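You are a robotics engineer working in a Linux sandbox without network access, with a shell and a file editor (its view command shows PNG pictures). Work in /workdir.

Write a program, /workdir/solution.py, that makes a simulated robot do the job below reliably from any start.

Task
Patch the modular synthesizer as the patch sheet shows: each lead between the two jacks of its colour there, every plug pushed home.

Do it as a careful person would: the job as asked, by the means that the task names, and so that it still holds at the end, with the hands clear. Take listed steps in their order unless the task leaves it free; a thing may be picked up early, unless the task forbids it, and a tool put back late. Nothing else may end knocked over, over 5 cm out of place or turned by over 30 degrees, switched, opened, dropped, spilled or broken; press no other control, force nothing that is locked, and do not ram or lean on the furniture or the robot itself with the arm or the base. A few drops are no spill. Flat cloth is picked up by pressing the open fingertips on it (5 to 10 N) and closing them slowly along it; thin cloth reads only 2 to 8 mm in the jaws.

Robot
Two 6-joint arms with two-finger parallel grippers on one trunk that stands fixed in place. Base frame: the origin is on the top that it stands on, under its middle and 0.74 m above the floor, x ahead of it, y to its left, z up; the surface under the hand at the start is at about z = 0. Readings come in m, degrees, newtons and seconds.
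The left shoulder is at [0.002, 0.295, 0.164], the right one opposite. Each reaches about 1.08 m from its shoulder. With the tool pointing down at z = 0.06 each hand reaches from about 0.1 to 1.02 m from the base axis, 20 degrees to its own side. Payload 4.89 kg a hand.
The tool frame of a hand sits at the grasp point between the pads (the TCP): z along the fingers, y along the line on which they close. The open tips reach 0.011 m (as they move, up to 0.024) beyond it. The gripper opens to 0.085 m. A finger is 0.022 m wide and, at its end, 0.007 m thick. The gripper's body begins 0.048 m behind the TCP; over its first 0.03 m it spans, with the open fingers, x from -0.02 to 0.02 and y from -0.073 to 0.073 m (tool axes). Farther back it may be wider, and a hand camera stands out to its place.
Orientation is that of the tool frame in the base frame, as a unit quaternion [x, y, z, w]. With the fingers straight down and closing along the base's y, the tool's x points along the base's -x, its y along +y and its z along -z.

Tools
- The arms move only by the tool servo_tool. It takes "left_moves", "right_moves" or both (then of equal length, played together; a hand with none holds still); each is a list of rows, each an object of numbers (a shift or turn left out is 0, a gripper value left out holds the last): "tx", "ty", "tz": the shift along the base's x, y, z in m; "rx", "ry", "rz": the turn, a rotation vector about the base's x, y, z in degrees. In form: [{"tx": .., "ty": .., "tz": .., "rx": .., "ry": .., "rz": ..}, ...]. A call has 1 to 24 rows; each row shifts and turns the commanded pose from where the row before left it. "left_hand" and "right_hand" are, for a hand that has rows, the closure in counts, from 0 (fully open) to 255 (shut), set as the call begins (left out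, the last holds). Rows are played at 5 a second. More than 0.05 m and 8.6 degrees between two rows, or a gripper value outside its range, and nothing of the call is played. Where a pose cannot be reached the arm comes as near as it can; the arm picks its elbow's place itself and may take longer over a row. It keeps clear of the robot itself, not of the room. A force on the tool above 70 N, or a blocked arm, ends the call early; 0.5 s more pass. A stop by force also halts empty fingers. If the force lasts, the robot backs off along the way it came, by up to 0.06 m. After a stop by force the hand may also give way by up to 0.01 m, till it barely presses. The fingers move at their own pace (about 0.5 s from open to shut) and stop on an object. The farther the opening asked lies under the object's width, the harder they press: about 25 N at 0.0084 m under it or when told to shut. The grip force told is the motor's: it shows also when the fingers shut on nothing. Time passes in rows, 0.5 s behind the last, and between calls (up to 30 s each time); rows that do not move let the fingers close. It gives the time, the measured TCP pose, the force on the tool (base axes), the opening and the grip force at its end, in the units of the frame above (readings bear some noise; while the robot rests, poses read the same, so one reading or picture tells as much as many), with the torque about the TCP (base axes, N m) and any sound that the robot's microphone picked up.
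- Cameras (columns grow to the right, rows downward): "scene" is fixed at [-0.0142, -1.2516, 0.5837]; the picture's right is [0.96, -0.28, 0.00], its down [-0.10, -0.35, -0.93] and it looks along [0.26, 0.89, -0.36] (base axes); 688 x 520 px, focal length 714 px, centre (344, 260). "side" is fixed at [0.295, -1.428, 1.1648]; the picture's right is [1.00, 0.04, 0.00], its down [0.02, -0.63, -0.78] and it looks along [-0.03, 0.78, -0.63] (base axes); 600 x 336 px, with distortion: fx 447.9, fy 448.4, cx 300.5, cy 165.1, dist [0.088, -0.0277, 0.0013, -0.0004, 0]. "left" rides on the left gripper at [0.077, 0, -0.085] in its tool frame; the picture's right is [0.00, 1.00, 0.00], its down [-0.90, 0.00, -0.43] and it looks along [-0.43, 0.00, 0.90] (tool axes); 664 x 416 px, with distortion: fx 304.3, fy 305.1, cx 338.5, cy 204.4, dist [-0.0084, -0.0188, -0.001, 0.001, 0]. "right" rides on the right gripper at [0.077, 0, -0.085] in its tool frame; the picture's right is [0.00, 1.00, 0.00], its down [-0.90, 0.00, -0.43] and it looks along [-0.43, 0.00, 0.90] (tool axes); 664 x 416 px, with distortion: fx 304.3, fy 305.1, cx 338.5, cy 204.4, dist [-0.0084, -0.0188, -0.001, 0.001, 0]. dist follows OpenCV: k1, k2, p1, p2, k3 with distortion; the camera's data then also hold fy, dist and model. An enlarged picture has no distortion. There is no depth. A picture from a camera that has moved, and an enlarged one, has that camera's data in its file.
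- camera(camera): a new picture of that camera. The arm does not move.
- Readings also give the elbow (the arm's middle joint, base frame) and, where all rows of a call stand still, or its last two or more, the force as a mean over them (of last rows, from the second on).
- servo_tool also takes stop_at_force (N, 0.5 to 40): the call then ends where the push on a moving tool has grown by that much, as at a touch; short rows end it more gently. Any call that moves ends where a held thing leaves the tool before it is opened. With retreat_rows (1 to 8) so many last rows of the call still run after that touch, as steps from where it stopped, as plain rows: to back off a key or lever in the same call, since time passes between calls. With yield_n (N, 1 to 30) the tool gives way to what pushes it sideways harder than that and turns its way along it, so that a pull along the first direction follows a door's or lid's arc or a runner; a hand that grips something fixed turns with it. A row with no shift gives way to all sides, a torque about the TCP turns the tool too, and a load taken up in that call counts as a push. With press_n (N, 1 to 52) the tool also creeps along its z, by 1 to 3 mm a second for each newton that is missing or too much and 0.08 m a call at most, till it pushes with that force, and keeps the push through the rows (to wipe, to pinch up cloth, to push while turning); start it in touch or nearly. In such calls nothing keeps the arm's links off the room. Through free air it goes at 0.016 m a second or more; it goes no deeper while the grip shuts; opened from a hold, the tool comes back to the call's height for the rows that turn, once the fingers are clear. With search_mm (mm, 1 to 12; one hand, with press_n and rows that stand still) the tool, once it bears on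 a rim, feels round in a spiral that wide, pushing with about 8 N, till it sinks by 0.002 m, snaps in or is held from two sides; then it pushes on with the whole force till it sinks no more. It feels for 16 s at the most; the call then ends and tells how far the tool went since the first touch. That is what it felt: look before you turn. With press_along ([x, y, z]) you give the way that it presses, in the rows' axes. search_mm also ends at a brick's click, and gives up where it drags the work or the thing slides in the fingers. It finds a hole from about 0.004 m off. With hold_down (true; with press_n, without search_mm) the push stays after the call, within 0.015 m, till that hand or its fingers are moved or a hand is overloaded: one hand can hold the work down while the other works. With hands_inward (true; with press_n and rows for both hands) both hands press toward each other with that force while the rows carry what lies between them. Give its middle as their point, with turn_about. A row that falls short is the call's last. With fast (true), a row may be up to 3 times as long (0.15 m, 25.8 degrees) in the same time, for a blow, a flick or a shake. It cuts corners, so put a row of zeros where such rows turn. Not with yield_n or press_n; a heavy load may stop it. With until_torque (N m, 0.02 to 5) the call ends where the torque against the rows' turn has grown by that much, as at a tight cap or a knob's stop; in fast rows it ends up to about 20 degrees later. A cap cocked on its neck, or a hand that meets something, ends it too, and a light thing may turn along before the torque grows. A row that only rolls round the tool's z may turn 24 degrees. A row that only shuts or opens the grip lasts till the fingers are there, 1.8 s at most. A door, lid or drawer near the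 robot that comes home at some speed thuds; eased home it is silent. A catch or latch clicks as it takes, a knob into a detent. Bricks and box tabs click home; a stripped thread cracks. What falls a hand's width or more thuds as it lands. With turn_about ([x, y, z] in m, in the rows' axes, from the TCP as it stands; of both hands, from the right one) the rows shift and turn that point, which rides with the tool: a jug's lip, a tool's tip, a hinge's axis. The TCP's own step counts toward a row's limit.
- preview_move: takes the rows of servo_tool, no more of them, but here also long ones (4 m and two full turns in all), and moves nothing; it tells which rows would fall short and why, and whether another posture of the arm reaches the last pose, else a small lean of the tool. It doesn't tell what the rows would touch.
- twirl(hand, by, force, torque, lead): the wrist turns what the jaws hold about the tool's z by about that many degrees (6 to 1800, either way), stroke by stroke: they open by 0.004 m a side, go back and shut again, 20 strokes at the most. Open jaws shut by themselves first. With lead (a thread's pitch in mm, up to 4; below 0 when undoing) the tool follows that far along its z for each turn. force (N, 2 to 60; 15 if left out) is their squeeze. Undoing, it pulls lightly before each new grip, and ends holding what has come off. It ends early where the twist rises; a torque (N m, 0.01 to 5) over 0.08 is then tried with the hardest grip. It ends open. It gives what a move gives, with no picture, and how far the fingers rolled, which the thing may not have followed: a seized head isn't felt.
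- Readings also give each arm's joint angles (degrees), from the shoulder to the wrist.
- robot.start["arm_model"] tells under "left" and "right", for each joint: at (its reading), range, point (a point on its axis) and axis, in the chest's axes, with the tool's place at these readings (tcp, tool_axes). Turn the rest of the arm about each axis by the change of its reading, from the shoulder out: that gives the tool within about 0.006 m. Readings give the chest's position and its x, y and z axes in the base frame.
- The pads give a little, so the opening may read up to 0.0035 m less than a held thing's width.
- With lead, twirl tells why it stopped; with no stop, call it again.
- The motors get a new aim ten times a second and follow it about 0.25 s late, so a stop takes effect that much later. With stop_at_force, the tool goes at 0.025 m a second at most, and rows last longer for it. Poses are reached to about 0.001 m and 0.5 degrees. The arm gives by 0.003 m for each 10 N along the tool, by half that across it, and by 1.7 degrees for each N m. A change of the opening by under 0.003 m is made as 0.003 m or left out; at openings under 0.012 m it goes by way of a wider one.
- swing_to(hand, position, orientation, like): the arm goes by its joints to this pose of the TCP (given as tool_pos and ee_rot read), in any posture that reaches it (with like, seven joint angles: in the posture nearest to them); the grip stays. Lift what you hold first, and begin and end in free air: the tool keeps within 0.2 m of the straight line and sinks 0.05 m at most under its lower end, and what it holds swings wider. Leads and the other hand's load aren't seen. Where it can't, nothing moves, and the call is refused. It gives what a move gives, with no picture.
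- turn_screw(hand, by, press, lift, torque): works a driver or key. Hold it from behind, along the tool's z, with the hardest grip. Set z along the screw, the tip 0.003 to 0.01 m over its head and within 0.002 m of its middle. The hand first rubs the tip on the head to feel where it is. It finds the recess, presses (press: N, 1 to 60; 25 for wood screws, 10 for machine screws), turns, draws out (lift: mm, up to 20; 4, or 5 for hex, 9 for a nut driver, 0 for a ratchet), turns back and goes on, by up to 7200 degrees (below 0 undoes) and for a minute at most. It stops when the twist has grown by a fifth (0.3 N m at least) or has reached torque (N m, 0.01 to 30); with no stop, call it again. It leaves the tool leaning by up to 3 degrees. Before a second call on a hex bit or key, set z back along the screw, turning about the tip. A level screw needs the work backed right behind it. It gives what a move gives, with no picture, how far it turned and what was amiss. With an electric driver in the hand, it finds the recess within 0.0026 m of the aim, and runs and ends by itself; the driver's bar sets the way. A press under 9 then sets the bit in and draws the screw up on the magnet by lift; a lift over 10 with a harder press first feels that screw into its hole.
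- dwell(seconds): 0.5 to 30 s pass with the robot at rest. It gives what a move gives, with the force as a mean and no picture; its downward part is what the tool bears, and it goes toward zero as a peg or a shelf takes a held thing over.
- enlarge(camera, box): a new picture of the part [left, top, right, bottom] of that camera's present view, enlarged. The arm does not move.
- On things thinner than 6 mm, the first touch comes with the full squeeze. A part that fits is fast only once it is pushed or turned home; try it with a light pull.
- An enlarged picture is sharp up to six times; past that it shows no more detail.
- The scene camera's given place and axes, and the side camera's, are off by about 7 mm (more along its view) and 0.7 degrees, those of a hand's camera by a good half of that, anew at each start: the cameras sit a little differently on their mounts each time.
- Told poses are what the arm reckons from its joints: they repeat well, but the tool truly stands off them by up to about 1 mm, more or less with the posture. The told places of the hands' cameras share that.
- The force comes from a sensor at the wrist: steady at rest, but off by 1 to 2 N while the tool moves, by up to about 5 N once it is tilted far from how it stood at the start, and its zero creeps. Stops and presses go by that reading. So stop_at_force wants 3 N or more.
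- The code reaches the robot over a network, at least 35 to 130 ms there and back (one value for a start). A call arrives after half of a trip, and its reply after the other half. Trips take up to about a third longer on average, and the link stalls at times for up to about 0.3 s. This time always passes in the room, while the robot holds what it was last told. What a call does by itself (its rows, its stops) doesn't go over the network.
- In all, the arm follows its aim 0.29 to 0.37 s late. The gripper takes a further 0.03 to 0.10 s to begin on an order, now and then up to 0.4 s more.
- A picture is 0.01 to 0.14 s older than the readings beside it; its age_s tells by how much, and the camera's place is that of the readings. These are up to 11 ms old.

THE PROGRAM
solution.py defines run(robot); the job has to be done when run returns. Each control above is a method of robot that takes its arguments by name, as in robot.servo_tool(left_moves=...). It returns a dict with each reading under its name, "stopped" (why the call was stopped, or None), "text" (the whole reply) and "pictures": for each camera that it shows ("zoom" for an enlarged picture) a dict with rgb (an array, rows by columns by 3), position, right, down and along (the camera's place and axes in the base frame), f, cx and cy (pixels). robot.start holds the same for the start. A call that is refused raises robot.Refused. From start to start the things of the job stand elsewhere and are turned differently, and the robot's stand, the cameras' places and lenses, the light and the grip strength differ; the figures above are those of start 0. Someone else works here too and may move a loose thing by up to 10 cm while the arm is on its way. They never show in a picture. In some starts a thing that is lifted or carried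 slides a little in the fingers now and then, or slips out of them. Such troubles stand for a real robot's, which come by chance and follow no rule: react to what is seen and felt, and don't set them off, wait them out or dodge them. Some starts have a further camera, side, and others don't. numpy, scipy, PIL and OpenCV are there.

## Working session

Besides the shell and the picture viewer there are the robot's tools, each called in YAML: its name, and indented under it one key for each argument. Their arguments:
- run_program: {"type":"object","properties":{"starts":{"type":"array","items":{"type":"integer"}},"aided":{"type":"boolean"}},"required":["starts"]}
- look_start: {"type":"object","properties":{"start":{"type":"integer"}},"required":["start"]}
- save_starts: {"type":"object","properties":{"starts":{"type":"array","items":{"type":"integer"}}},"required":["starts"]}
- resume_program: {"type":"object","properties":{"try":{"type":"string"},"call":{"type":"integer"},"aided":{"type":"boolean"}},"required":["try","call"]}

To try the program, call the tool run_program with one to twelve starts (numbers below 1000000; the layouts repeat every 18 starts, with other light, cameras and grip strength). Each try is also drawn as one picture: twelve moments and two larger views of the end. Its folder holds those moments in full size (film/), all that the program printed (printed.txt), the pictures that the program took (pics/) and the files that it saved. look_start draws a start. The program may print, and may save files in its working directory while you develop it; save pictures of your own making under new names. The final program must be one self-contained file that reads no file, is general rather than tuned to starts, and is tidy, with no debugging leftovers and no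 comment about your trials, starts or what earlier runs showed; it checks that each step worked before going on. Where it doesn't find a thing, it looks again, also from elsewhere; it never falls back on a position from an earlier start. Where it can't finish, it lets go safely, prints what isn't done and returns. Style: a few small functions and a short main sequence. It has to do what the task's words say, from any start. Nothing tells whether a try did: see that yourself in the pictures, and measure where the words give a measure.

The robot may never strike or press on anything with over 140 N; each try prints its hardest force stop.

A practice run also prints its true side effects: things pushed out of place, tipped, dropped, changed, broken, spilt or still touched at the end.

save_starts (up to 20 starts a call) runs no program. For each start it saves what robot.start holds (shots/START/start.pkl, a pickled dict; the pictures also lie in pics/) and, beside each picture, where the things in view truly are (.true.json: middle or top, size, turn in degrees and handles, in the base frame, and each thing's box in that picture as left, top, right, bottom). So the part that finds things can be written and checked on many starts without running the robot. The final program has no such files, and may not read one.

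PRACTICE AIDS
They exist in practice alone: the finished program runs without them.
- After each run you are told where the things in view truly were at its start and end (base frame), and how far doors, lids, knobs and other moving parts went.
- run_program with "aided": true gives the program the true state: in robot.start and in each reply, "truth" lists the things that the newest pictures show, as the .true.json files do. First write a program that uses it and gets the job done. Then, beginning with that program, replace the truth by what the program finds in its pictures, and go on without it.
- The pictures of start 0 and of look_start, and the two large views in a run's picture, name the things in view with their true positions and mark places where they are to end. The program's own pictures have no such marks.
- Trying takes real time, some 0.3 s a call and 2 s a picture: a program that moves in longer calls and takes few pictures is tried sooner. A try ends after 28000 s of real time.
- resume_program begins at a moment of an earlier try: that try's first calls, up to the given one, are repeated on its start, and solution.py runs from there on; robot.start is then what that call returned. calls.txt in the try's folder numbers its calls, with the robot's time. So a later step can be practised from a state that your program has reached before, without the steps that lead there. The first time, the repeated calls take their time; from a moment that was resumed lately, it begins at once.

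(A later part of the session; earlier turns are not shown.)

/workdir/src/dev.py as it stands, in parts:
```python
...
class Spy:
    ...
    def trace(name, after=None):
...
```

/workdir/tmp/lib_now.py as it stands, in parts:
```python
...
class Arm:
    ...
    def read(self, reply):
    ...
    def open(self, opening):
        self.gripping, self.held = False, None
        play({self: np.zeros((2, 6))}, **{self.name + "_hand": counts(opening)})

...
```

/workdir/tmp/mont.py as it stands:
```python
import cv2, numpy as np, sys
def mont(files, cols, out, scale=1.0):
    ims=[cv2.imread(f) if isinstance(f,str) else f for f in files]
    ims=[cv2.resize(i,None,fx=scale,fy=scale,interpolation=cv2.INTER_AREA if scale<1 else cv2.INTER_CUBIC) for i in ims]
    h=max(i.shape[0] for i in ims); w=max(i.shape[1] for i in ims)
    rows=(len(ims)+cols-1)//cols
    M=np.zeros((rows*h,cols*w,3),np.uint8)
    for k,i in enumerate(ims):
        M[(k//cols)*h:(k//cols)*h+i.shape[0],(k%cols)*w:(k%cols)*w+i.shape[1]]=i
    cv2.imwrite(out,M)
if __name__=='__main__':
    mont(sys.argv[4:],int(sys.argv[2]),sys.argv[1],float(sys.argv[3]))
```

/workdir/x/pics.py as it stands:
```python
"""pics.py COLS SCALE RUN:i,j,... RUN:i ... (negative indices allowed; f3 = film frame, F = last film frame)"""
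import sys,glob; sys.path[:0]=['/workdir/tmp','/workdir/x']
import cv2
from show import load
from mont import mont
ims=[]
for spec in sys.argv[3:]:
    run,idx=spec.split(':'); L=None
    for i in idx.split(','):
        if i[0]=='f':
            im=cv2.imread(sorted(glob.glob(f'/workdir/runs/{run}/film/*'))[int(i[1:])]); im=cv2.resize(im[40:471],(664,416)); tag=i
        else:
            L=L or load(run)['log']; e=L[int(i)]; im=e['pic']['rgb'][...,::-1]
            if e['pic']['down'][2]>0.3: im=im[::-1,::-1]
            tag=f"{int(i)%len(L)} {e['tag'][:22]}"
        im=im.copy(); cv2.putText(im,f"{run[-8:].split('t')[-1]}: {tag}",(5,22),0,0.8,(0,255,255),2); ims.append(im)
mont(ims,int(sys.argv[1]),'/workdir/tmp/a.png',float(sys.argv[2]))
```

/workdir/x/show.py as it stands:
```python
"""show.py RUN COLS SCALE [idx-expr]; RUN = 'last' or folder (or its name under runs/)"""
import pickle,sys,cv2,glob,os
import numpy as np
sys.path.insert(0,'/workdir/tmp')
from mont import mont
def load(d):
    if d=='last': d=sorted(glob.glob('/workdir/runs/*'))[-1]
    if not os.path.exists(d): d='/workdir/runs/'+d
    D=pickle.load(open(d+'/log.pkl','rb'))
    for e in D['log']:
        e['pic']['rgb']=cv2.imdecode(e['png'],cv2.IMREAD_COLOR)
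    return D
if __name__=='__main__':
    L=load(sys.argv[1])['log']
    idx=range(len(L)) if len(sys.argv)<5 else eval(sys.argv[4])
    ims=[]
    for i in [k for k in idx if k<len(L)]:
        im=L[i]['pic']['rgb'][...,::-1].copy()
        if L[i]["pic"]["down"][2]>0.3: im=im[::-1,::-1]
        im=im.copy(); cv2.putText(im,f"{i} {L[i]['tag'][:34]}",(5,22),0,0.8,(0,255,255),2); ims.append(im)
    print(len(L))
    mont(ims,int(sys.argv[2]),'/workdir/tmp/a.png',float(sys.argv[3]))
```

run_program:
  starts: [0,1,2,3,4,5,6,7,8,10,12,14]
  aided: true

```text
start 0: the program ran to its end; ended at 2357 s after 1173 calls; force stops 0; side effects: none; picture: runs/023_start0/film.png
truly, at the start (base frame, m): red patch lead middle [0.156, 0.16, 0.003]; yellow patch lead middle [0.265, -0.345, 0.003]; yellow plug middle [0.207, -0.272, 0.006], turned -169.0 degrees; yellow plug middle [0.241, -0.25, 0.006], turned 42.0 degrees; blue patch lead middle [0.482, -0.374, 0.003]; blue plug middle [0.496, -0.278, 0.006], turned 60.0 degrees; blue plug middle [0.534, -0.292, 0.006], turned 131.0 degrees; green patch lead middle [0.373, -0.461, 0.003]; green plug middle [0.31, -0.387, 0.006], turned 169.0 degrees; green plug middle [0.345, -0.368, 0.006], turned -172.0 degrees; orange patch lead middle [0.398, 0.259, 0.003]; orange plug middle [0.382, 0.164, 0.006], turned -1.0 degrees; purple patch lead middle [0.381, -0.389, 0.007]; purple plug middle [0.353, -0.296, 0.006], turned 175.0 degrees; purple plug middle [0.393, -0.295, 0.006], turned 23.0 degrees; patch sheet middle [0.594, 0.02, 0.133], turned -84.0 degrees
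truly, at the end (base frame, m): red patch lead middle [0.395, 0.018, 0.099]; red plug middle [0.326, 0.037, 0.059], turned -134.0 degrees; red plug middle [0.363, -0.024, 0.059], turned -163.0 degrees; yellow patch lead middle [0.388, -0.07, 0.086]; yellow plug middle [0.363, -0.146, 0.059], turned -46.0 degrees; yellow plug middle [0.326, 0.007, 0.059], turned -3.0 degrees; blue patch lead middle [0.39, -0.062, 0.072]; blue plug middle [0.363, -0.085, 0.059], turned -29.0 degrees; blue plug middle [0.326, -0.024, 0.059], turned 47.0 degrees; green patch lead middle [0.34, -0.171, 0.078]; green plug middle [0.326, -0.084, 0.059], turned -8.0 degrees; green plug middle [0.363, -0.207, 0.059], turned 164.0 degrees; orange patch lead middle [0.331, -0.207, 0.078]; orange plug middle [0.363, -0.237, 0.061], turned -91.0 degrees; orange plug middle [0.326, -0.146, 0.059], turned -129.0 degrees; purple patch lead middle [0.321, -0.132, 0.07]
Trouble: the green plug did not go into jack 18.
Trouble: the green plug did not go into jack 18.
Trouble: the green plug did not go into jack 18.
All leads are patched.
cpu 55

start 1: the program ran to its end; ended at 1607 s after 735 calls; force stops 0; side effects: none; picture: runs/023_start1/film.png
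truly, at the start (base frame, m): red patch lead middle [0.236, 0.181, 0.003]; red plug middle [0.211, 0.087, 0.006], turned 138.0 degrees; red plug middle [0.251, 0.085, 0.006], turned 144.0 degrees; yellow patch lead middle [0.287, -0.355, 0.003]; yellow plug middle [0.215, -0.29, 0.006], turned 162.0 degrees; yellow plug middle [0.247, -0.266, 0.006], turned 46.0 degrees; blue patch lead middle [0.475, -0.398, 0.003]; blue plug middle [0.458, -0.303, 0.006], turned 56.0 degrees; blue plug middle [0.498, -0.303, 0.006], turned 151.0 degrees; green patch lead middle [0.245, -0.275, 0.004]; green plug middle [0.202, -0.186, 0.006], turned 115.0 degrees; green plug middle [0.242, -0.182, 0.006], turned 175.0 degrees; orange patch lead middle [0.381, 0.248, 0.003]; orange plug middle [0.408, 0.155, 0.006], turned 160.0 degrees; orange plug middle [0.443, 0.174, 0.006], turned 49.0 degrees; purple patch lead middle [0.414, -0.392, 0.003]
truly, at the end (base frame, m): red patch lead middle [0.39, 0.079, 0.115]; red plug middle [0.326, 0.087, 0.059], turned -156.0 degrees; red plug middle [0.363, 0.026, 0.059], turned 140.0 degrees; yellow patch lead middle [0.326, -0.029, 0.094]; yellow plug middle [0.326, 0.057, 0.059], turned -16.0 degrees; yellow plug middle [0.363, -0.096, 0.059], turned -24.0 degrees; blue patch lead middle [0.394, 0.013, 0.085]; blue plug middle [0.363, -0.035, 0.059], turned 44.0 degrees; blue plug middle [0.326, 0.027, 0.059], turned 42.0 degrees; green patch lead middle [0.333, -0.111, 0.088]; green plug middle [0.326, -0.035, 0.059], turned 0.0 degrees; green plug middle [0.363, -0.157, 0.059], turned -63.0 degrees; orange patch lead middle [0.323, -0.16, 0.088]; orange plug middle [0.363, -0.188, 0.06], turned -164.0 degrees; orange plug middle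 [0.326, -0.096, 0.059], turned -117.0 degrees; purple patch lead middle [0.318, -0.078, 0.078]
All leads are patched.
cpu 48

start 2: the program ran to its end; ended at 2583 s after 1270 calls; force stops 0; side effects: none; picture: runs/023_start2/film.png
truly, at the start (base frame, m): red patch lead middle [0.198, 0.231, 0.003]; red plug middle [0.153, 0.145, 0.006], turned 125.0 degrees; red plug middle [0.191, 0.134, 0.006], turned 131.0 degrees; yellow patch lead middle [0.089, -0.194, 0.003]; yellow plug middle [0.055, -0.104, 0.006], turned 153.0 degrees; yellow plug middle [0.094, -0.098, 0.006], turned 27.0 degrees; blue patch lead middle [0.523, -0.281, 0.003]; blue plug middle [0.483, -0.192, 0.006], turned 93.0 degrees; blue plug middle [0.522, -0.183, 0.006], turned 163.0 degrees; green patch lead middle [0.202, -0.218, 0.003]; green plug middle [0.156, -0.133, 0.006], turned 53.0 degrees; green plug middle [0.195, -0.122, 0.006], turned 159.0 degrees; orange patch lead middle [0.338, 0.361, 0.003]; orange plug middle [0.342, 0.264, 0.006], turned 146.0 degrees; orange plug middle [0.381, 0.273, 0.006], turned 35.0 degrees; purple patch lead middle [0.403, -0.281, 0.003]
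truly, at the end (base frame, m): red patch lead middle [0.288, 0.136, 0.076]; red plug middle [0.313, 0.126, 0.059], turned 174.0 degrees; red plug middle [0.276, 0.187, 0.059], turned -174.0 degrees; yellow patch lead middle [0.304, -0.144, 0.014]; yellow plug middle [0.303, -0.221, 0.006], turned 51.0 degrees; yellow plug middle [0.257, -0.162, 0.006], turned 14.0 degrees; blue patch lead middle [0.309, 0.078, 0.077]; blue plug middle [0.276, 0.126, 0.059], turned 36.0 degrees; blue plug middle [0.313, 0.065, 0.059], turned -74.0 degrees; green patch lead middle [0.288, -0.013, 0.083]; green plug middle [0.276, 0.065, 0.059], turned -19.0 degrees; green plug middle [0.313, -0.057, 0.059], turned -81.0 degrees; orange patch lead middle [0.278, -0.055, 0.077]; orange plug middle [0.313, -0.087, 0.06], turned 176.0 degrees; orange plug middle [0.276, 0.004, 0.059], turned -130.0 degrees; purple patch lead middle [0.298, 0.019, 0.074]
Trouble: the green plug did not go into jack 18.
Trouble: the blue plug did not go into jack 14.
Trouble: the hanging yellow plug was not caught well.
Trouble: the hanging yellow plug was not caught well.
Trouble: the hanging yellow plug was not caught well.
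Trouble: the yellow plug is not seen hanging.
Trouble: the yellow plug did not go into jack 1.
Trouble: the two arms have no free way.
Trouble: the two arms have no free way.
Trouble: the two arms have no free way.
Trouble: the hanging yellow plug was not caught well.
Trouble: the hanging yellow plug was not caught well.
Trouble: the hanging yellow plug was not caught well.
Trouble: the hanging yellow plug was not caught well.
Not patched: yellow.
cpu 73

start 3: the program ran to its end; ended at 2814 s after 1409 calls; force stops 0; side effects: none; picture: runs/023_start3/film.png
truly, at the start (base frame, m): red patch lead middle [0.172, 0.245, 0.003]; red plug middle [0.11, 0.171, 0.006], turned 113.0 degrees; red plug middle [0.145, 0.152, 0.006], turned 119.0 degrees; yellow patch lead middle [0.22, -0.205, 0.003]; yellow plug middle [0.169, -0.124, 0.006], turned 170.0 degrees; yellow plug middle [0.206, -0.108, 0.006], turned 33.0 degrees; blue patch lead middle [0.425, -0.294, 0.003]; blue plug middle [0.435, -0.201, 0.006], turned 125.0 degrees; blue plug middle [0.474, -0.207, 0.006], turned 145.0 degrees; green patch lead middle [0.287, -0.275, 0.003]; green plug middle [0.247, -0.186, 0.006], turned 63.0 degrees; green plug middle [0.286, -0.178, 0.006], turned 165.0 degrees; orange patch lead middle [0.233, 0.334, 0.003]; orange plug middle [0.234, 0.236, 0.006], turned 144.0 degrees; orange plug middle [0.273, 0.245, 0.006], turned 33.0 degrees; purple patch lead middle [0.355, -0.295, 0.003]
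truly, at the end (base frame, m): red patch lead middle [0.275, 0.134, 0.084]; red plug middle [0.313, 0.126, 0.059], turned -170.0 degrees; red plug middle [0.276, 0.187, 0.059], turned 179.0 degrees; yellow patch lead middle [0.337, 0.089, 0.093]; yellow plug middle [0.313, 0.004, 0.059], turned 22.0 degrees; yellow plug middle [0.276, 0.157, 0.059], turned 74.0 degrees; blue patch lead middle [0.338, 0.123, 0.088]; blue plug middle [0.313, 0.065, 0.059], turned 51.0 degrees; blue plug middle [0.276, 0.126, 0.059], turned 91.0 degrees; green patch lead middle [0.292, -0.003, 0.077]; green plug middle [0.276, 0.065, 0.059], turned 139.0 degrees; green plug middle [0.313, -0.057, 0.059], turned -9.0 degrees; orange patch lead middle [0.271, -0.059, 0.072]; orange plug middle [0.313, -0.088, 0.059], turned 175.0 degrees; orange plug middle [0.276, 0.004, 0.059], turned -171.0 degrees; purple patch lead middle [0.308, 0.021, 0.084]
Trouble: the green plug did not go into jack 18.
Trouble: a move was stopped (stopped in row 17 (right hand): the held thing left the tool; the commanded pose is now the measured one).
Trouble: the green plug is not seen hanging.
Trouble: the green plug is not seen hanging.
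All leads are patched.
cpu 69

start 4: the program ran to its end; ended at 2656 s after 1388 calls; force stops 0; side effects: none; picture: runs/023_start4/film.png
truly, at the start (base frame, m): red patch lead middle [0.303, 0.381, 0.003]; red plug middle [0.267, 0.291, 0.006], turned 131.0 degrees; red plug middle [0.306, 0.284, 0.006], turned 137.0 degrees; yellow patch lead middle [0.232, -0.213, 0.003]; yellow plug middle [0.171, -0.138, 0.006], turned 76.0 degrees; yellow plug middle [0.207, -0.12, 0.006], turned 52.0 degrees; blue patch lead middle [0.485, -0.218, 0.003]; blue plug middle [0.46, -0.124, 0.006], turned 84.0 degrees; blue plug middle [0.5, -0.122, 0.006], turned 154.0 degrees; green patch lead middle [0.282, -0.24, 0.004]; green plug middle [0.267, -0.146, 0.006], turned -172.0 degrees; green plug middle [0.304, -0.143, 0.005], turned 175.0 degrees; orange patch lead middle [0.43, 0.344, 0.003]; orange plug middle [0.432, 0.246, 0.006], turned 145.0 degrees; orange plug middle [0.471, 0.256, 0.006], turned 34.0 degrees; purple patch lead middle [0.345, -0.246, 0.003]
truly, at the end (base frame, m): red patch lead middle [0.336, 0.133, 0.08]; red plug middle [0.363, 0.126, 0.059], turned -179.0 degrees; red plug middle [0.326, 0.187, 0.059], turned -171.0 degrees; yellow patch lead middle [0.353, 0.055, 0.087]; yellow plug middle [0.326, 0.157, 0.059], turned 2.0 degrees; yellow plug middle [0.363, 0.004, 0.059], turned -146.0 degrees; blue patch lead middle [0.334, 0.072, 0.078]; blue plug middle [0.326, 0.126, 0.059], turned 21.0 degrees; blue plug middle [0.363, 0.065, 0.059], turned -10.0 degrees; green patch lead middle [0.34, -0.009, 0.08]; green plug middle [0.326, 0.065, 0.059], turned -2.0 degrees; green plug middle [0.363, -0.057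, 0.059], turned -76.0 degrees; orange patch lead middle [0.332, -0.06, 0.073]; orange plug middle [0.363, -0.087, 0.059], turned 174.0 degrees; orange plug middle [0.326, 0.004, 0.059], turned -126.0 degrees; purple patch lead middle [0.343, 0.029, 0.072]
Trouble: the green plug did not go into jack 18.
Trouble: the hanging yellow plug was not caught well.
Trouble: the hanging yellow plug was not caught well.
Trouble: the hanging yellow plug was not caught well.
Trouble: the hanging yellow plug was not caught well.
All leads are patched.
cpu 81

start 5: the program ran to its end; ended at 2120 s after 992 calls; force stops 0; side effects: none; picture: runs/023_start5/film.png
truly, at the start (base frame, m): red patch lead middle [0.224, 0.276, 0.003]; red plug middle [0.182, 0.188, 0.006], turned 127.0 degrees; red plug middle [0.221, 0.179, 0.006], turned 133.0 degrees; yellow patch lead middle [0.212, -0.313, 0.003]; yellow plug middle [0.182, -0.225, 0.006], turned 172.0 degrees; yellow plug middle [0.22, -0.215, 0.006], turned 22.0 degrees; blue patch lead middle [0.462, -0.398, 0.003]; blue plug middle [0.455, -0.302, 0.006], turned 72.0 degrees; blue plug middle [0.495, -0.307, 0.006], turned 143.0 degrees; green patch lead middle [0.256, -0.394, 0.003]; green plug middle [0.242, -0.297, 0.006], turned 83.0 degrees; green plug middle [0.282, -0.3, 0.006], turned 148.0 degrees; orange patch lead middle [0.387, 0.31, 0.003]; orange plug middle [0.361, 0.217, 0.006], turned 128.0 degrees; orange plug middle [0.401, 0.214, 0.006], turned 17.0 degrees; purple patch lead middle [0.328, -0.342, 0.003]
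truly, at the end (base frame, m): red patch lead middle [0.287, -0.302, 0.006]; red plug middle [0.332, -0.338, 0.006], turned -49.0 degrees; red plug middle [0.205, -0.273, 0.006], turned -49.0 degrees; yellow patch lead middle [0.335, -0.018, 0.082]; yellow plug middle [0.313, -0.096, 0.059], turned -22.0 degrees; yellow plug middle [0.276, 0.057, 0.059], turned 33.0 degrees; blue patch lead middle [0.335, -0.009, 0.07]; blue plug middle [0.313, -0.035, 0.059], turned -23.0 degrees; blue plug middle [0.276, 0.026, 0.059], turned 36.0 degrees; green patch lead middle [0.335, -0.081, 0.078]; green plug middle [0.313, -0.157, 0.059], turned 69.0 degrees; green plug middle [0.276, -0.035, 0.059], turned 52.0 degrees; orange patch lead middle [0.272, -0.15, 0.067]; orange plug middle [0.313, -0.187, 0.059], turned -133.0 degrees; orange plug middle [0.276, -0.096, 0.059], turned -138.0 degrees; purple patch lead middle [0.296, -0.082, 0.073]
Trouble: the red plug did not go into jack 12.
Trouble: the two arms have no free way.
Trouble: the two arms have no free way.
Trouble: the two arms have no free way.
Trouble: the left arm finds no free way.
Trouble: the left arm finds no free way.
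Trouble: the left arm finds no free way.
Trouble: the left arm finds no free way.
Trouble: the left arm finds no free way.
Trouble: the left arm finds no free way.
Trouble: the left arm finds no free way.
Trouble: the left arm finds no free way.
Not patched: red.
cpu 74

start 6: the program ran to its end; ended at 6713 s after 2898 calls; force stops 1, the hardest at 70 N; side effects: none; picture: runs/023_start6/film.png
truly, at the start (base frame, m): red patch lead middle [0.161, 0.273, 0.003]; red plug middle [0.127, 0.182, 0.006], turned 132.0 degrees; red plug middle [0.166, 0.176, 0.006], turned 138.0 degrees; yellow patch lead middle [0.171, -0.237, 0.003]; yellow plug middle [0.135, -0.147, 0.006], turned 154.0 degrees; yellow plug middle [0.174, -0.14, 0.006], turned 28.0 degrees; blue patch lead middle [0.606, -0.255, 0.003]; blue plug middle [0.548, -0.178, 0.006], turned 106.0 degrees; blue plug middle [0.584, -0.161, 0.006], turned 176.0 degrees; green patch lead middle [0.313, -0.277, 0.003]; green plug middle [0.307, -0.18, 0.006], turned 22.0 degrees; green plug middle [0.346, -0.185, 0.006], turned 143.0 degrees; orange patch lead middle [0.391, 0.395, 0.003]; orange plug middle [0.416, 0.301, 0.006], turned 159.0 degrees; orange plug middle [0.452, 0.32, 0.006], turned 48.0 degrees; purple patch lead middle [0.374, -0.311, 0.003]
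truly, at the end (base frame, m): red patch lead middle [0.325, 0.13, 0.092]; red plug middle [0.363, 0.126, 0.059], turned -177.0 degrees; red plug middle [0.326, 0.187, 0.059], turned -174.0 degrees; yellow patch lead middle [0.354, 0.057, 0.09]; yellow plug middle [0.326, 0.157, 0.059], turned 36.0 degrees; yellow plug middle [0.362, 0.007, 0.059], turned 141.0 degrees; blue patch lead middle [0.388, 0.107, 0.072]; blue plug middle [0.363, 0.065, 0.059], turned -17.0 degrees; blue plug middle [0.326, 0.126, 0.059], turned 69.0 degrees; green patch lead middle [0.363, -0.013, 0.081]; green plug middle [0.326, 0.065, 0.059], turned -6.0 degrees; green plug middle [0.363, -0.057, 0.059], turned -132.0 degrees; orange patch lead middle [0.327, -0.065, 0.075]; orange plug middle [0.363, -0.087, 0.059], turned -178.0 degrees; orange plug middle [0.326, 0.004, 0.059], turned -147.0 degrees; purple patch lead middle [0.345, 0.025, 0.07]
Trouble: the green plug did not go into jack 18.
Trouble: the green plug did not go into jack 18.
Not patched: yellow.
cpu 212

start 7: the program ran to its end; ended at 1830 s after 887 calls; force stops 0; side effects: none; picture: runs/023_start7/film.png
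truly, at the start (base frame, m): red patch lead middle [0.12, 0.219, 0.003]; red plug middle [0.152, 0.127, 0.006], turned 172.0 degrees; red plug middle [0.186, 0.147, 0.006], turned 178.0 degrees; yellow patch lead middle [0.206, -0.383, 0.003]; yellow plug middle [0.194, -0.287, 0.006], turned 139.0 degrees; yellow plug middle [0.234, -0.291, 0.006], turned 13.0 degrees; blue patch lead middle [0.489, -0.338, 0.003]; blue plug middle [0.528, -0.249, 0.006], turned -17.0 degrees; blue plug middle [0.56, -0.272, 0.006], turned 125.0 degrees; green patch lead middle [0.307, -0.337, 0.003]; green plug middle [0.276, -0.245, 0.006], turned 44.0 degrees; green plug middle [0.316, -0.241, 0.006], turned 150.0 degrees; orange patch lead middle [0.41, 0.303, 0.003]; orange plug middle [0.399, 0.207, 0.006], turned 137.0 degrees; orange plug middle [0.438, 0.21, 0.006], turned 26.0 degrees; purple patch lead middle [0.474, -0.349, 0.006]
truly, at the end (base frame, m): red patch lead middle [0.395, 0.067, 0.098]; red plug middle [0.326, 0.087, 0.059], turned -132.0 degrees; red plug middle [0.363, 0.026, 0.059], turned -161.0 degrees; yellow patch lead middle [0.353, -0.029, 0.091]; yellow plug middle [0.326, 0.057, 0.059], turned 5.0 degrees; yellow plug middle [0.363, -0.095, 0.059], turned -76.0 degrees; blue patch lead middle [0.332, -0.012, 0.071]; blue plug middle [0.326, 0.027, 0.059], turned 10.0 degrees; blue plug middle [0.363, -0.035, 0.059], turned -67.0 degrees; green patch lead middle [0.33, -0.111, 0.076]; green plug middle [0.326, -0.035, 0.059], turned -2.0 degrees; green plug middle [0.363, -0.157, 0.059], turned -93.0 degrees; orange patch lead middle [0.313, -0.146, 0.073]; orange plug middle [0.363, -0.187, 0.06], turned -140.0 degrees; orange plug middle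 [0.326, -0.095, 0.059], turned -156.0 degrees; purple patch lead middle [0.345, -0.075, 0.073]
Trouble: the left arm finds no free way.
All leads are patched.
cpu 58

start 8: the program ran to its end; ended at 1819 s after 910 calls; force stops 0; side effects: none; picture: runs/023_start8/film.png
truly, at the start (base frame, m): red patch lead middle [0.215, 0.165, 0.003]; red plug middle [0.213, 0.067, 0.006], turned 152.0 degrees; red plug middle [0.252, 0.075, 0.006], turned 158.0 degrees; yellow patch lead middle [0.228, -0.375, 0.003]; yellow plug middle [0.193, -0.285, 0.006], turned 121.0 degrees; yellow plug middle [0.232, -0.278, 0.006], turned 63.0 degrees; blue patch lead middle [0.536, -0.437, 0.003]; blue plug middle [0.475, -0.362, 0.006], turned 108.0 degrees; blue plug middle [0.51, -0.343, 0.006], turned 178.0 degrees; green patch lead middle [0.266, -0.457, 0.003]; green plug middle [0.294, -0.364, 0.006], turned -9.0 degrees; green plug middle [0.329, -0.384, 0.006], turned 109.0 degrees; orange patch lead middle [0.381, 0.209, 0.003]; orange plug middle [0.421, 0.121, 0.006], turned 33.0 degrees; purple patch lead middle [0.386, -0.433, 0.003]; purple plug middle [0.368, -0.338, 0.006], turned 143.0 degrees
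truly, at the end (base frame, m): red patch lead middle [0.352, -0.012, 0.081]; red plug middle [0.363, -0.024, 0.059], turned 176.0 degrees; red plug middle [0.326, 0.037, 0.059], turned -121.0 degrees; yellow patch lead middle [0.357, -0.082, 0.088]; yellow plug middle [0.326, 0.007, 0.059], turned 5.0 degrees; yellow plug middle [0.363, -0.146, 0.059], turned -77.0 degrees; blue patch lead middle [0.337, -0.082, 0.08]; blue plug middle [0.326, -0.024, 0.059], turned -11.0 degrees; blue plug middle [0.363, -0.085, 0.059], turned -22.0 degrees; green patch lead middle [0.354, -0.162, 0.072]; green plug middle [0.326, -0.085, 0.059], turned -1.0 degrees; green plug middle [0.363, -0.207, 0.059], turned 127.0 degrees; orange patch lead middle [0.33, -0.209, 0.076]; orange plug middle [0.363, -0.237, 0.059], turned -155.0 degrees; orange plug middle [0.326, -0.146, 0.059], turned -127.0 degrees; purple patch lead middle [0.324, -0.129, 0.071]
Trouble: the green plug did not go into jack 18.
All leads are patched.
cpu 50

start 10: the program ran to its end; ended at 2850 s after 1339 calls; force stops 0; side effects: none; picture: runs/023_start10/film.png
truly, at the start (base frame, m): red patch lead middle [0.149, 0.267, 0.003]; red plug middle [0.183, 0.176, 0.006], turned 173.0 degrees; red plug middle [0.217, 0.197, 0.006], turned 179.0 degrees; yellow patch lead middle [0.155, -0.263, 0.003]; yellow plug middle [0.129, -0.17, 0.006], turned 147.0 degrees; yellow plug middle [0.169, -0.167, 0.006], turned 21.0 degrees; blue patch lead middle [0.419, -0.36, 0.003]; blue plug middle [0.424, -0.263, 0.006], turned 42.0 degrees; blue plug middle [0.463, -0.274, 0.006], turned 137.0 degrees; green patch lead middle [0.22, -0.321, 0.003]; green plug middle [0.248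, -0.228, 0.006], turned 1.0 degrees; green plug middle [0.284, -0.247, 0.006], turned 123.0 degrees; orange patch lead middle [0.34, 0.344, 0.003]; orange plug middle [0.302, 0.255, 0.006], turned 120.0 degrees; orange plug middle [0.342, 0.247, 0.006], turned 9.0 degrees; purple patch lead middle [0.35, -0.342, 0.003]
truly, at the end (base frame, m): red patch lead middle [0.295, 0.086, 0.091]; red plug middle [0.313, 0.076, 0.059], turned 175.0 degrees; red plug middle [0.276, 0.137, 0.059], turned -73.0 degrees; yellow patch lead middle [0.288, 0.03, 0.08]; yellow plug middle [0.276, 0.107, 0.059], turned 28.0 degrees; yellow plug middle [0.313, -0.046, 0.059], turned -31.0 degrees; blue patch lead middle [0.309, 0.012, 0.076]; blue plug middle [0.276, 0.076, 0.059], turned 14.0 degrees; blue plug middle [0.313, 0.015, 0.059], turned -105.0 degrees; green patch lead middle [0.334, -0.04, 0.07]; green plug middle [0.313, -0.107, 0.059], turned -56.0 degrees; green plug middle [0.276, 0.015, 0.059], turned 40.0 degrees; orange patch lead middle [0.27, -0.095, 0.076]; orange plug middle [0.313, -0.137, 0.06], turned -137.0 degrees; orange plug middle [0.276, -0.045, 0.059], turned -136.0 degrees; purple patch lead middle [0.294, -0.023, 0.07]
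All leads are patched.
cpu 78

start 12: the program ran to its end; ended at 2001 s after 972 calls; force stops 0; side effects: none; picture: runs/023_start12/film.png
truly, at the start (base frame, m): red patch lead middle [0.166, 0.124, 0.003]; red plug middle [0.174, 0.027, 0.006], turned 157.0 degrees; red plug middle [0.212, 0.038, 0.006], turned 163.0 degrees; yellow patch lead middle [0.2, -0.428, 0.003]; yellow plug middle [0.175, -0.334, 0.006], turned 147.0 degrees; yellow plug middle [0.215, -0.332, 0.006], turned 21.0 degrees; blue patch lead middle [0.496, -0.463, 0.003]; blue plug middle [0.486, -0.367, 0.006], turned 52.0 degrees; blue plug middle [0.525, -0.371, 0.006], turned 147.0 degrees; green patch lead middle [0.296, -0.336, 0.003]; green plug middle [0.236, -0.259, 0.006], turned 63.0 degrees; green plug middle [0.272, -0.242, 0.006], turned 169.0 degrees; orange patch lead middle [0.39, 0.266, 0.003]; orange plug middle [0.376, 0.17, 0.006], turned 135.0 degrees; orange plug middle [0.416, 0.172, 0.006], turned 24.0 degrees; purple patch lead middle [0.366, -0.455, 0.003]
truly, at the end (base frame, m): red patch lead middle [0.343, -0.011, 0.08]; red plug middle [0.363, -0.023, 0.059], turned -170.0 degrees; red plug middle [0.326, 0.037, 0.059], turned -130.0 degrees; yellow patch lead middle [0.384, -0.058, 0.091]; yellow plug middle [0.326, 0.007, 0.059], turned -163.0 degrees; yellow plug middle [0.363, -0.145, 0.059], turned -121.0 degrees; blue patch lead middle [0.332, -0.061, 0.069]; blue plug middle [0.326, -0.023, 0.059], turned -20.0 degrees; blue plug middle [0.363, -0.085, 0.059], turned -74.0 degrees; green patch lead middle [0.386, -0.141, 0.072]; green plug middle [0.363, -0.207, 0.059], turned -30.0 degrees; green plug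 middle [0.326, -0.085, 0.059], turned 56.0 degrees; orange patch lead middle [0.318, -0.207, 0.103]; orange plug middle [0.363, -0.237, 0.06], turned -140.0 degrees; orange plug middle [0.326, -0.146, 0.059], turned -149.0 degrees; purple patch lead middle [0.321, -0.132, 0.068]
Trouble: the hanging yellow plug was not caught well.
Trouble: the hanging yellow plug was not caught well.
Trouble: the hanging yellow plug was not caught well.
Trouble: the hanging yellow plug was not caught well.
All leads are patched.
cpu 60

start 14: the program ran to its end; ended at 1582 s after 741 calls; force stops 0; side effects: none; picture: runs/023_start14/film.png
truly, at the start (base frame, m): red patch lead middle [0.125, 0.229, 0.003]; red plug middle [0.126, 0.132, 0.006], turned 153.0 degrees; red plug middle [0.165, 0.141, 0.006], turned 159.0 degrees; yellow patch lead middle [0.012, -0.223, 0.003]; yellow plug middle [0.049, -0.134, 0.006], turned 109.0 degrees; yellow plug middle [0.082, -0.156, 0.006], turned -16.0 degrees; blue patch lead middle [0.399, -0.321, 0.003]; blue plug middle [0.364, -0.231, 0.006], turned 90.0 degrees; blue plug middle [0.404, -0.224, 0.006], turned 160.0 degrees; green patch lead middle [0.122, -0.143, 0.003]; green plug middle [0.081, -0.055, 0.006], turned 43.0 degrees; green plug middle [0.12, -0.046, 0.006], turned 164.0 degrees; orange patch lead middle [0.205, 0.339, 0.003]; orange plug middle [0.176, 0.246, 0.006], turned 126.0 degrees; purple patch lead middle [0.272, -0.254, 0.003]; purple plug middle [0.281, -0.158, 0.006], turned 126.0 degrees
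truly, at the end (base frame, m): red patch lead middle [0.295, 0.166, 0.105]; red plug middle [0.226, 0.187, 0.059], turned 124.0 degrees; red plug middle [0.263, 0.126, 0.059], turned 136.0 degrees; yellow patch lead middle [0.284, 0.084, 0.085]; yellow plug middle [0.263, 0.004, 0.059], turned -60.0 degrees; yellow plug middle [0.226, 0.157, 0.059], turned -79.0 degrees; blue patch lead middle [0.227, 0.069, 0.08]; blue plug middle [0.226, 0.126, 0.059], turned -64.0 degrees; blue plug middle [0.263, 0.065, 0.059], turned -2.0 degrees; green patch lead middle [0.228, -0.005, 0.075]; green plug middle [0.226, 0.065, 0.059], turned 16.0 degrees; green plug middle [0.263, -0.057, 0.059], turned -13.0 degrees; orange patch lead middle [0.22, -0.058, 0.075]; orange plug middle [0.263, -0.087, 0.06], turned -153.0 degrees; orange plug middle [0.226, 0.005, 0.059], turned -132.0 degrees; purple patch lead middle [0.246, 0.027, 0.075]
All leads are patched.
cpu 51
```

```bash
cd /workdir; cat > x/dig.py <<'E'
import sys,re,glob,collections
for d in sorted(sum((glob.glob('/workdir/runs/'+p) for p in sys.argv[1:]),[]),key=lambda d:int(d.split('start')[-1])):
    T=open(d+'/trace.txt').read().splitlines()
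    out=[]
    for l in T:
        m=re.match(r'\[(\d+) t([\d.]+) p(\d+)\] +(.*)',l)
        if not m: continue
        n,t,p,s=m.groups(); w=s.split()
        if w[0]=='plan_pick' and w[1]!='None': out.append('|pick'+('+' if '(1.0)' in s[-8:] else '-'))
        elif w[0]=='catch': out.append(f"{w[2][0]}{w[1][0].upper()}{w[3]}"+('' if w[4]=='ok' else f'!p{p}'))
        elif w[0]=='feel_in' and w[3]=='MISS': out.append(f'feel{w[2]}!p{p}')
        elif w[0]=='find_hole' and w[1]=='MISS': out.append(f'nohole p{p}')
        elif w[0]=='take_aim' and 'MISS' in s: out.append(f'noaim p{p}')
        elif w[0]=='push_home' and w[1]!='TROUBLE': out.append(f'[{w[1].strip("()")}]'+('' if w[2]=='ok' else '!'))
        elif w[0]=='EVENT': out.append('EV('+w[1]+' '+re.sub(r'stopped in row \d+|the commanded.*?(\[|$)','',' '.join(w[2:]))[:50]+f' p{p})')
        elif 'TROUBLE' in s: out.append('T('+' '.join(w[2:])[-22:]+f' p{p})')
        elif w[0]=='examine' and w[1]!='same': out.append('EX('+s[16:s.index(':')-2]+f'p{p})')
        elif w[0] in('unplug','lay_down','push_again'): out.append(w[0])
        elif w[0]=='force': out.append(f'F({w[1]} p{p})')
    o=[]
    for x in out:
        if not o or re.sub(r'p\d+','',x)!=re.sub(r'p\d+','',o[-1]): o.append(x)
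    print(d.split('/')[-1],' '.join(o)[:1500],'\n')
E
python x/dig.py '023_*'
```

```text
023_start0 |pick- oR50 oL50 [6] [19]! [19] push_again |pick- pL50 pR50 [7] [15] |pick- gL50 gR50 [4] feel105!p89 nohole p91 feel195!p91 T(id not go into jack 18 p91) EV(unplug/next_step/attempt ['heard: pop'] p93) unplug gR50 [4] F(feel_in/plug_in/next_step p104) feel105!p104 nohole p106 feel195!p106 T(id not go into jack 18 p106) EV(unplug/next_step/attempt ['heard: pop'] p108) unplug gR50 [4] feel105!p119 nohole p121 feel195!p121 T(id not go into jack 18 p121) EV(unplug/next_step/attempt ['heard: pop'] p123) unplug gR50 [4] F(feel_in/plug_in/next_step p134) feel105!p134 [18] |pick+ bL50 bR50!p153 bR95 [2] feel105!p163 nohole p165 [14] |pick+ yR50!p177 yR95 yL50 [1] [16] EX(set() {(7)}p196) |pick+ rL50 rR50!p210 rR95 [0] [12] EX(set() {(7)}p224) 

023_start1 |pick- oR50 oL50 [6] [19] |pick- pL50 pR50 [7] [15] |pick- gL50 gR50 [4] F(feel_in/plug_in/next_step p85) feel105!p85 [18] |pick+ bL50 bR50!p104 bR95 [2] [14] |pick- yL50 yR50 [1] nohole p137 [16] |pick+ rR50 rL50 [0] [12] 

023_start2 F(travel/look/calibrate p12) |pick- oR50 oL50 [6] [19] |pick- pL50 pR50 [7] [15]! EX(set() {(15)}p66) |pick- gL50 gR50 [4] F(feel_in/plug_in/next_step p85) feel105!p85 nohole p87 feel180!p87 T(id not go into jack 18 p87) EV(unplug/next_step/attempt ['heard: pop'] p89) unplug gR50!p95 gR10 [4] [18]! [18] push_again |pick- bL50 bR50 [2] nohole p132 feel105!p132 noaim p133 T(id not go into jack 14 p133) EV(unplug/next_step/attempt ['heard: pop'] p135) unplug bR50 [2] nohole p146 [14]! EX(set() {(14)}p150) |pick- yL50!p156 yL95!p158 yL10!p160 T(ug was not caught well p160) yL10!p164 T(ug was not caught well p174) yL120!p182 T(ug is not seen hanging p190) lay_down |pick- rR50 rL50 [0] nohole p211 [12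] EX(set() {(14)}p215) [14]! push_again [14] push_again |pick- yL50 yR50 nohole p251 feel180!p251 T(did not go into jack 1 p251) T( arms have no free way p253) lay_down |pick- T(ug was not caught well p269) yL10!p275 T(ug was not caught well p283) lay_down 

023_start3 |pick- oR50 oL50!p33 oL95 [6] nohole p43 [19]! push_again [19]! push_again [19]! push_again [19] push_again |pick- pL50 pR50 [7]! [15] [7] push_again |pick- gL50 gR50 feel135!p107 nohole p109 [4] feel180!p111 nohole p113 feel90!p113 T(id not go into jack 18 p113) unplug EV(pass_on/hand_over/next_step ['heard: pop, pop'] p115) EV(pass_on/hand_over/next_step  (right hand): the held thing left the tool; 'hear p115) T( now the measured one) p115) T(ug is not seen hanging p125) lay_down |pick+ bL50 bR50!p150 bR95 [2] [14] EX({(15), (7)} {(7), (15)}p164) |pick+ yL50 yR50!p177 yR95 [1] [16] |pick- rR50 rL50 [0] [12] |pick- pR50!p236 pR95 pL50 [7] feel105!p251 nohole p253 [15]! EX(set() {(15)}p257) |pick- EV(lift/hand_over/next_step ['heard: pop, thud, thud'] p261) gL50!p266 gL95 gR50 [4] feel105!p281 [18] 

023_start4 |pick- oR50 oL50 [6] [19] |pick- pL50 pR50 [7] [15] |pick- gL50 gR50 [4] feel105!p85 feel180!p87 T(id not go into jack 18 p87) EV(unplug/next_step/attempt ['heard: pop'] p89) unplug gR50 [4] [18]! [18] push_again |pick- bL50 bR50 [2] nohole p127 [14] |pick- yL50 yR50 [1] nohole p150 [16] |pick- rR50 rL50 [0] nohole p173 [12] EX(set() {(16)}p177) EV(leave/push_home/push_again ['heard: pop'] p181) [16]! push_again EX({(16)} set()p185) EV(unplug/next_step/attempt ['heard: pop'] p185) unplug yR50!p194 yR30!p202 yR70!p211 T(ug was not caught well p211) yR50!p221 yR30!p229 yR50!p237 T(ug was not caught well p237) yR50!p247 yR30!p255 yR50!p263 T(ug was not caught well p263) yR50!p273 yR30!p281 yR50!p289 T(ug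 was not caught well p289) lay_down |pick- yR50 yL50 [1] feel135!p323 [16]! [16] push_again 

023_start5 |pick- oR50 oL50 [6] [19] |pick- pL50 pR50 [7] nohole p62 [15]! EX(set() {(15)}p66) |pick+ gL50 gR50!p79 gR95 [4] nohole p89 [18] |pick+ bL50 bR50!p106 bR95 [2] nohole p116 feel105!p116 nohole p118 [14] |pick+ yL50 yR50!p135 yR95 [1] [16] |pick- rR50 rL50 [0] nohole p168 feel135!p168 nohole p170 feel165!p170 T(id not go into jack 12 p170) EV(unplug/next_step/attempt ['heard: pop'] p172) unplug T( arms have no free way p173) EV(leave/attempt/clear_hands ['heard: thud'] p179) lay_down T( arm finds no free way p186) 

023_start6 |pick- oR50 oL50 [6] [19] |pick- pL50 pR50 [7] [15] |pick- gL50 gR50 [4] feel105!p85 feel180!p87 T(id not go into jack 18 p87) EV(unplug/next_step/attempt ['heard: pop'] p89) unplug gR50 [4] feel105!p100 feel180!p102 T(id not go into jack 18 p102) EV(unplug/next_step/attempt ['heard: pop'] p104) unplug gR50!p110 gR95!p114 gR10 [4] nohole p124 feel180!p124 nohole p126 [18] |pick+ bL50 bR50!p143 bR95 [2] nohole p153 [14] EX(set() {(15)}p157) |pick- yL50 yR50 [1] nohole p176 [16] EX(set() {(15), (16)}p180) [16]! push_again EX(set() {(15)}p184) [16]! push_again [16]! push_again [16]! push_again EV(open/push_home/push_again ['heard: pop'] p196) [16]! push_again [16]! push_again [16]! push_again [16]! push_again [16]! push_again [16]! push_again [16]! push_again [16]! push_again [16]! push_again [16]! push_again [16]! push_again |pick- rR50 rL50 [0] nohole p259 [12] [15]! push_again EX(set() {(14)}p271) [15]! push_again EX(set() {(14)}p275) [15]! push_again [15]! push_again EV(open/push_home/push_again ['heard: pop'] p283) [15]! push_again [15]! push_again [15]! push_again [15]! push_again [15]! push_again EX(set() {(15)}p303) [16]! push_again EX(set()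 {(14), (15)}p307) [16]! push_again EX(set() {(14)}p311) [16]! push_again EX(set() {(14)}p315) [16]! push_again [16]! push_again [16]! push_again [16]! push_again [16]! push_again [16]! push_again EX(set() {(15)}p339) [16]! push_again EX(set() {(15)}p343) [16]! push_again EX(set() {(14), (15)}p347) [16]! push_again [16]! push_again [1 

023_start7 |pick- oR50 oL50 [6] [19] |pick- pL50 pR50 [7] [15] |pick- gL50 gR50 [4] feel105!p85 [18] |pick- bL50 bR50 feel135!p108 [2] feel105!p112 nohole p114 [14] |pick- yL50 yR50 [1] nohole p137 feel135!p137 [16] |pick- T( arm finds no free way p146) |pick+ rL50 rR50!p161 rR95 [0] [12] EX(set() {(16)}p179) [16]! push_again EX(set() {(16)}p183) 

023_start8 |pick- oR50 oL50 [6] [19] |pick- pL50 pR50 [7] [15] |pick- gL50 gR50 [4] feel105!p85 nohole p87 feel195!p87 T(id not go into jack 18 p87) EV(unplug/next_step/attempt ['heard: pop'] p89) unplug gR50!p95 gR10 [4] feel105!p105 nohole p107 [18]! [18] push_again |pick- bL50 bR50 [2] [14] |pick- yL50 yR50 [1] [16] EX(set() {(14)}p161) |pick- rR50 rL50 [0] nohole p180 [12] EX(set() {(14)}p184) 

023_start10 |pick- oR50 oL50 [6] [19] |pick- pL50 pR50 nohole p59 feel150!p59 [7]! nohole p63 [15] [7]! push_again [7]! push_again [7]! push_again [7]! push_again [7]! push_again [7]! push_again [7]! push_again [7]! push_again [7]! push_again [7]! push_again [7]! push_again [7]! push_again [7]! push_again [7]! push_again [7]! push_again |pick+ gL50 gR50 [4] feel105!p146 [18] |pick- bL50 bR50 [2] nohole p171 feel105!p171 nohole p173 [14] |pick- yL50 yR50 [1] nohole p196 [16] |pick- rR50 rL50 [0] nohole p219 [12] EX(set() {(15)}p223) EX(set() {(7)}p227) [15]! push_again EX(set() {(7), (15)}p231) [7] push_again EX(set() {(14)}p235) [14]! push_again EX(set() {(14)}p243) 

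023_start12 |pick- oR50 oL50 [6] [19] |pick- pL50 pR50 [7] [15] |pick+ gL50 gR50!p79 gR95 [4] feel105!p89 nohole p91 [18] |pick- bL50 bR50 [2] feel105!p114 nohole p116 [14] |pick- yL50!p126 yL95!p128 yL10!p130 T(ug was not caught well p130) yL50!p134 yL95!p136 yL10!p138 T(ug was not caught well p138) yL50!p142 yL95!p144 yL10!p146 T(ug was not caught well p146) yL50!p150 yL95!p152 yL10!p154 T(ug was not caught well p154) lay_down |pick- rR50 rL50 [0] [12]! [12] push_again |pick+ yL50 yR50!p208 yR95 [1] [16] 

023_start14 |pick- oR50 oL50 [6] [19] |pick- pL50 pR50 [7] nohole p65 [15] |pick- gL50 gR50 [4] [18] |pick- bL50 bR50 [2] [14] |pick+ yR50 yL50!p128 yL95 [1] nohole p138 [16] |pick+ rR50 rL50 [0] [12] 
```

```bash
cd /workdir; grep -n "p8[3-9]\]\|p9[01]\]" runs/023_start4/trace.txt | cut -c1-200; python x/pics.py 4 0.7 023_start4:83,84,85,86,87,88 023_start1:83,84,85,86 023_start8:84,86
```

```text
108:[317 t625.8 p83] pin_tip [-0.4 -0.4  0.2]
109:[317 t625.8 p83] find_hole [-0.3 -0.   0. ]
110:[317 t625.8 p83] take_aim 4 [-2.  -0.4 -1.1]
111:[320 t631.5 p83] sink 8.2
112:[320 t631.5 p83] feel_in left 135 ok
113:[325 t640.7 p83]   snap push_home/plug_in/next_step
114:[325 t640.7 p83]  creep left True rest mm [ 0.4 -0.6 17.6] F [0.3 0.2 0.2] w 0.0073
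115:[330 t654.5 p83] push_home 4 ok
116:[330 t654.5 p83] plug_in
117:[332 t658.2 p84] check_hold right True 0.0107 -0.1 true-held(n,y,a) [([ 0.7, -0.3, -1.5])]
118:[335 t662.9 p85] pin_tip [ 1.2 -0.3  0. ]
119:[335 t662.9 p85] find_hole [ 1.4 -2.4  0. ]
120:[335 t662.9 p85] take_aim 18 [8.1 0.7 2.9]
121:[338 t667.6 p85] sink 1.2
122:[341 t671.7 p85] sink 0.2
123:[347 t681.0 p85] sink 3.5
124:[350 t685.1 p85] sink 1.3
125:[353 t689.4 p85] sink 1.3
126:[356 t693.1 p85] sink -1.2
127:[362 t702.4 p85] sink 3.8
128:[362 t702.4 p85] feel_in right 105 MISS
129:[366 t711.9 p86] check_hold right True 0.0107 -0.1 true-held(n,y,a) [([ 0.5,  0.4, -1.2])]
130:[369 t716.9 p87] pin_tip [ 0.  -0.2  0.3]
131:[369 t716.9 p87] find_hole [-0.9 -1.4  0. ]
132:[369 t716.9 p87] take_aim 18 [2.  1.3 0.8]
133:[375 t726.0 p87] sink 2.4
134:[381 t734.6 p87] sink 2.2
135:[387 t743.5 p87] sink 3.3
136:[393 t752.1 p87] sink 2.3
137:[399 t760.8 p87] sink 2.2
138:[405 t769.5 p87] sink 2.3
139:[411 t778.3 p87] sink 2.4
140:[411 t778.3 p87] feel_in right 180 MISS
141:[412 t780.2 p87] plug_in TROUBLE the green plug did not go into jack 18
142:[420 t804.8 p89]  creep left False rest mm [1.3 1.1 0.8] F [0.9 0.4 0.5] w 0.018
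143:[422 t810.1 p89]   EVENT unplug/next_step/attempt  ['heard: pop']
144:[422 t810.1 p89]  creep left False rest mm [ 0.2 -0.3  0.4] F [ 0.5 -0.2 -0.9] w 0.0107
145:[423 t810.1 p90] check_hold left True 0.0107 5.0 true-held(n,y,a) [([ 0.3,  0.2, -1.6])]
146:[423 t810.1 p90] unplug
147:[428 t824.7 p90] pass_on
```

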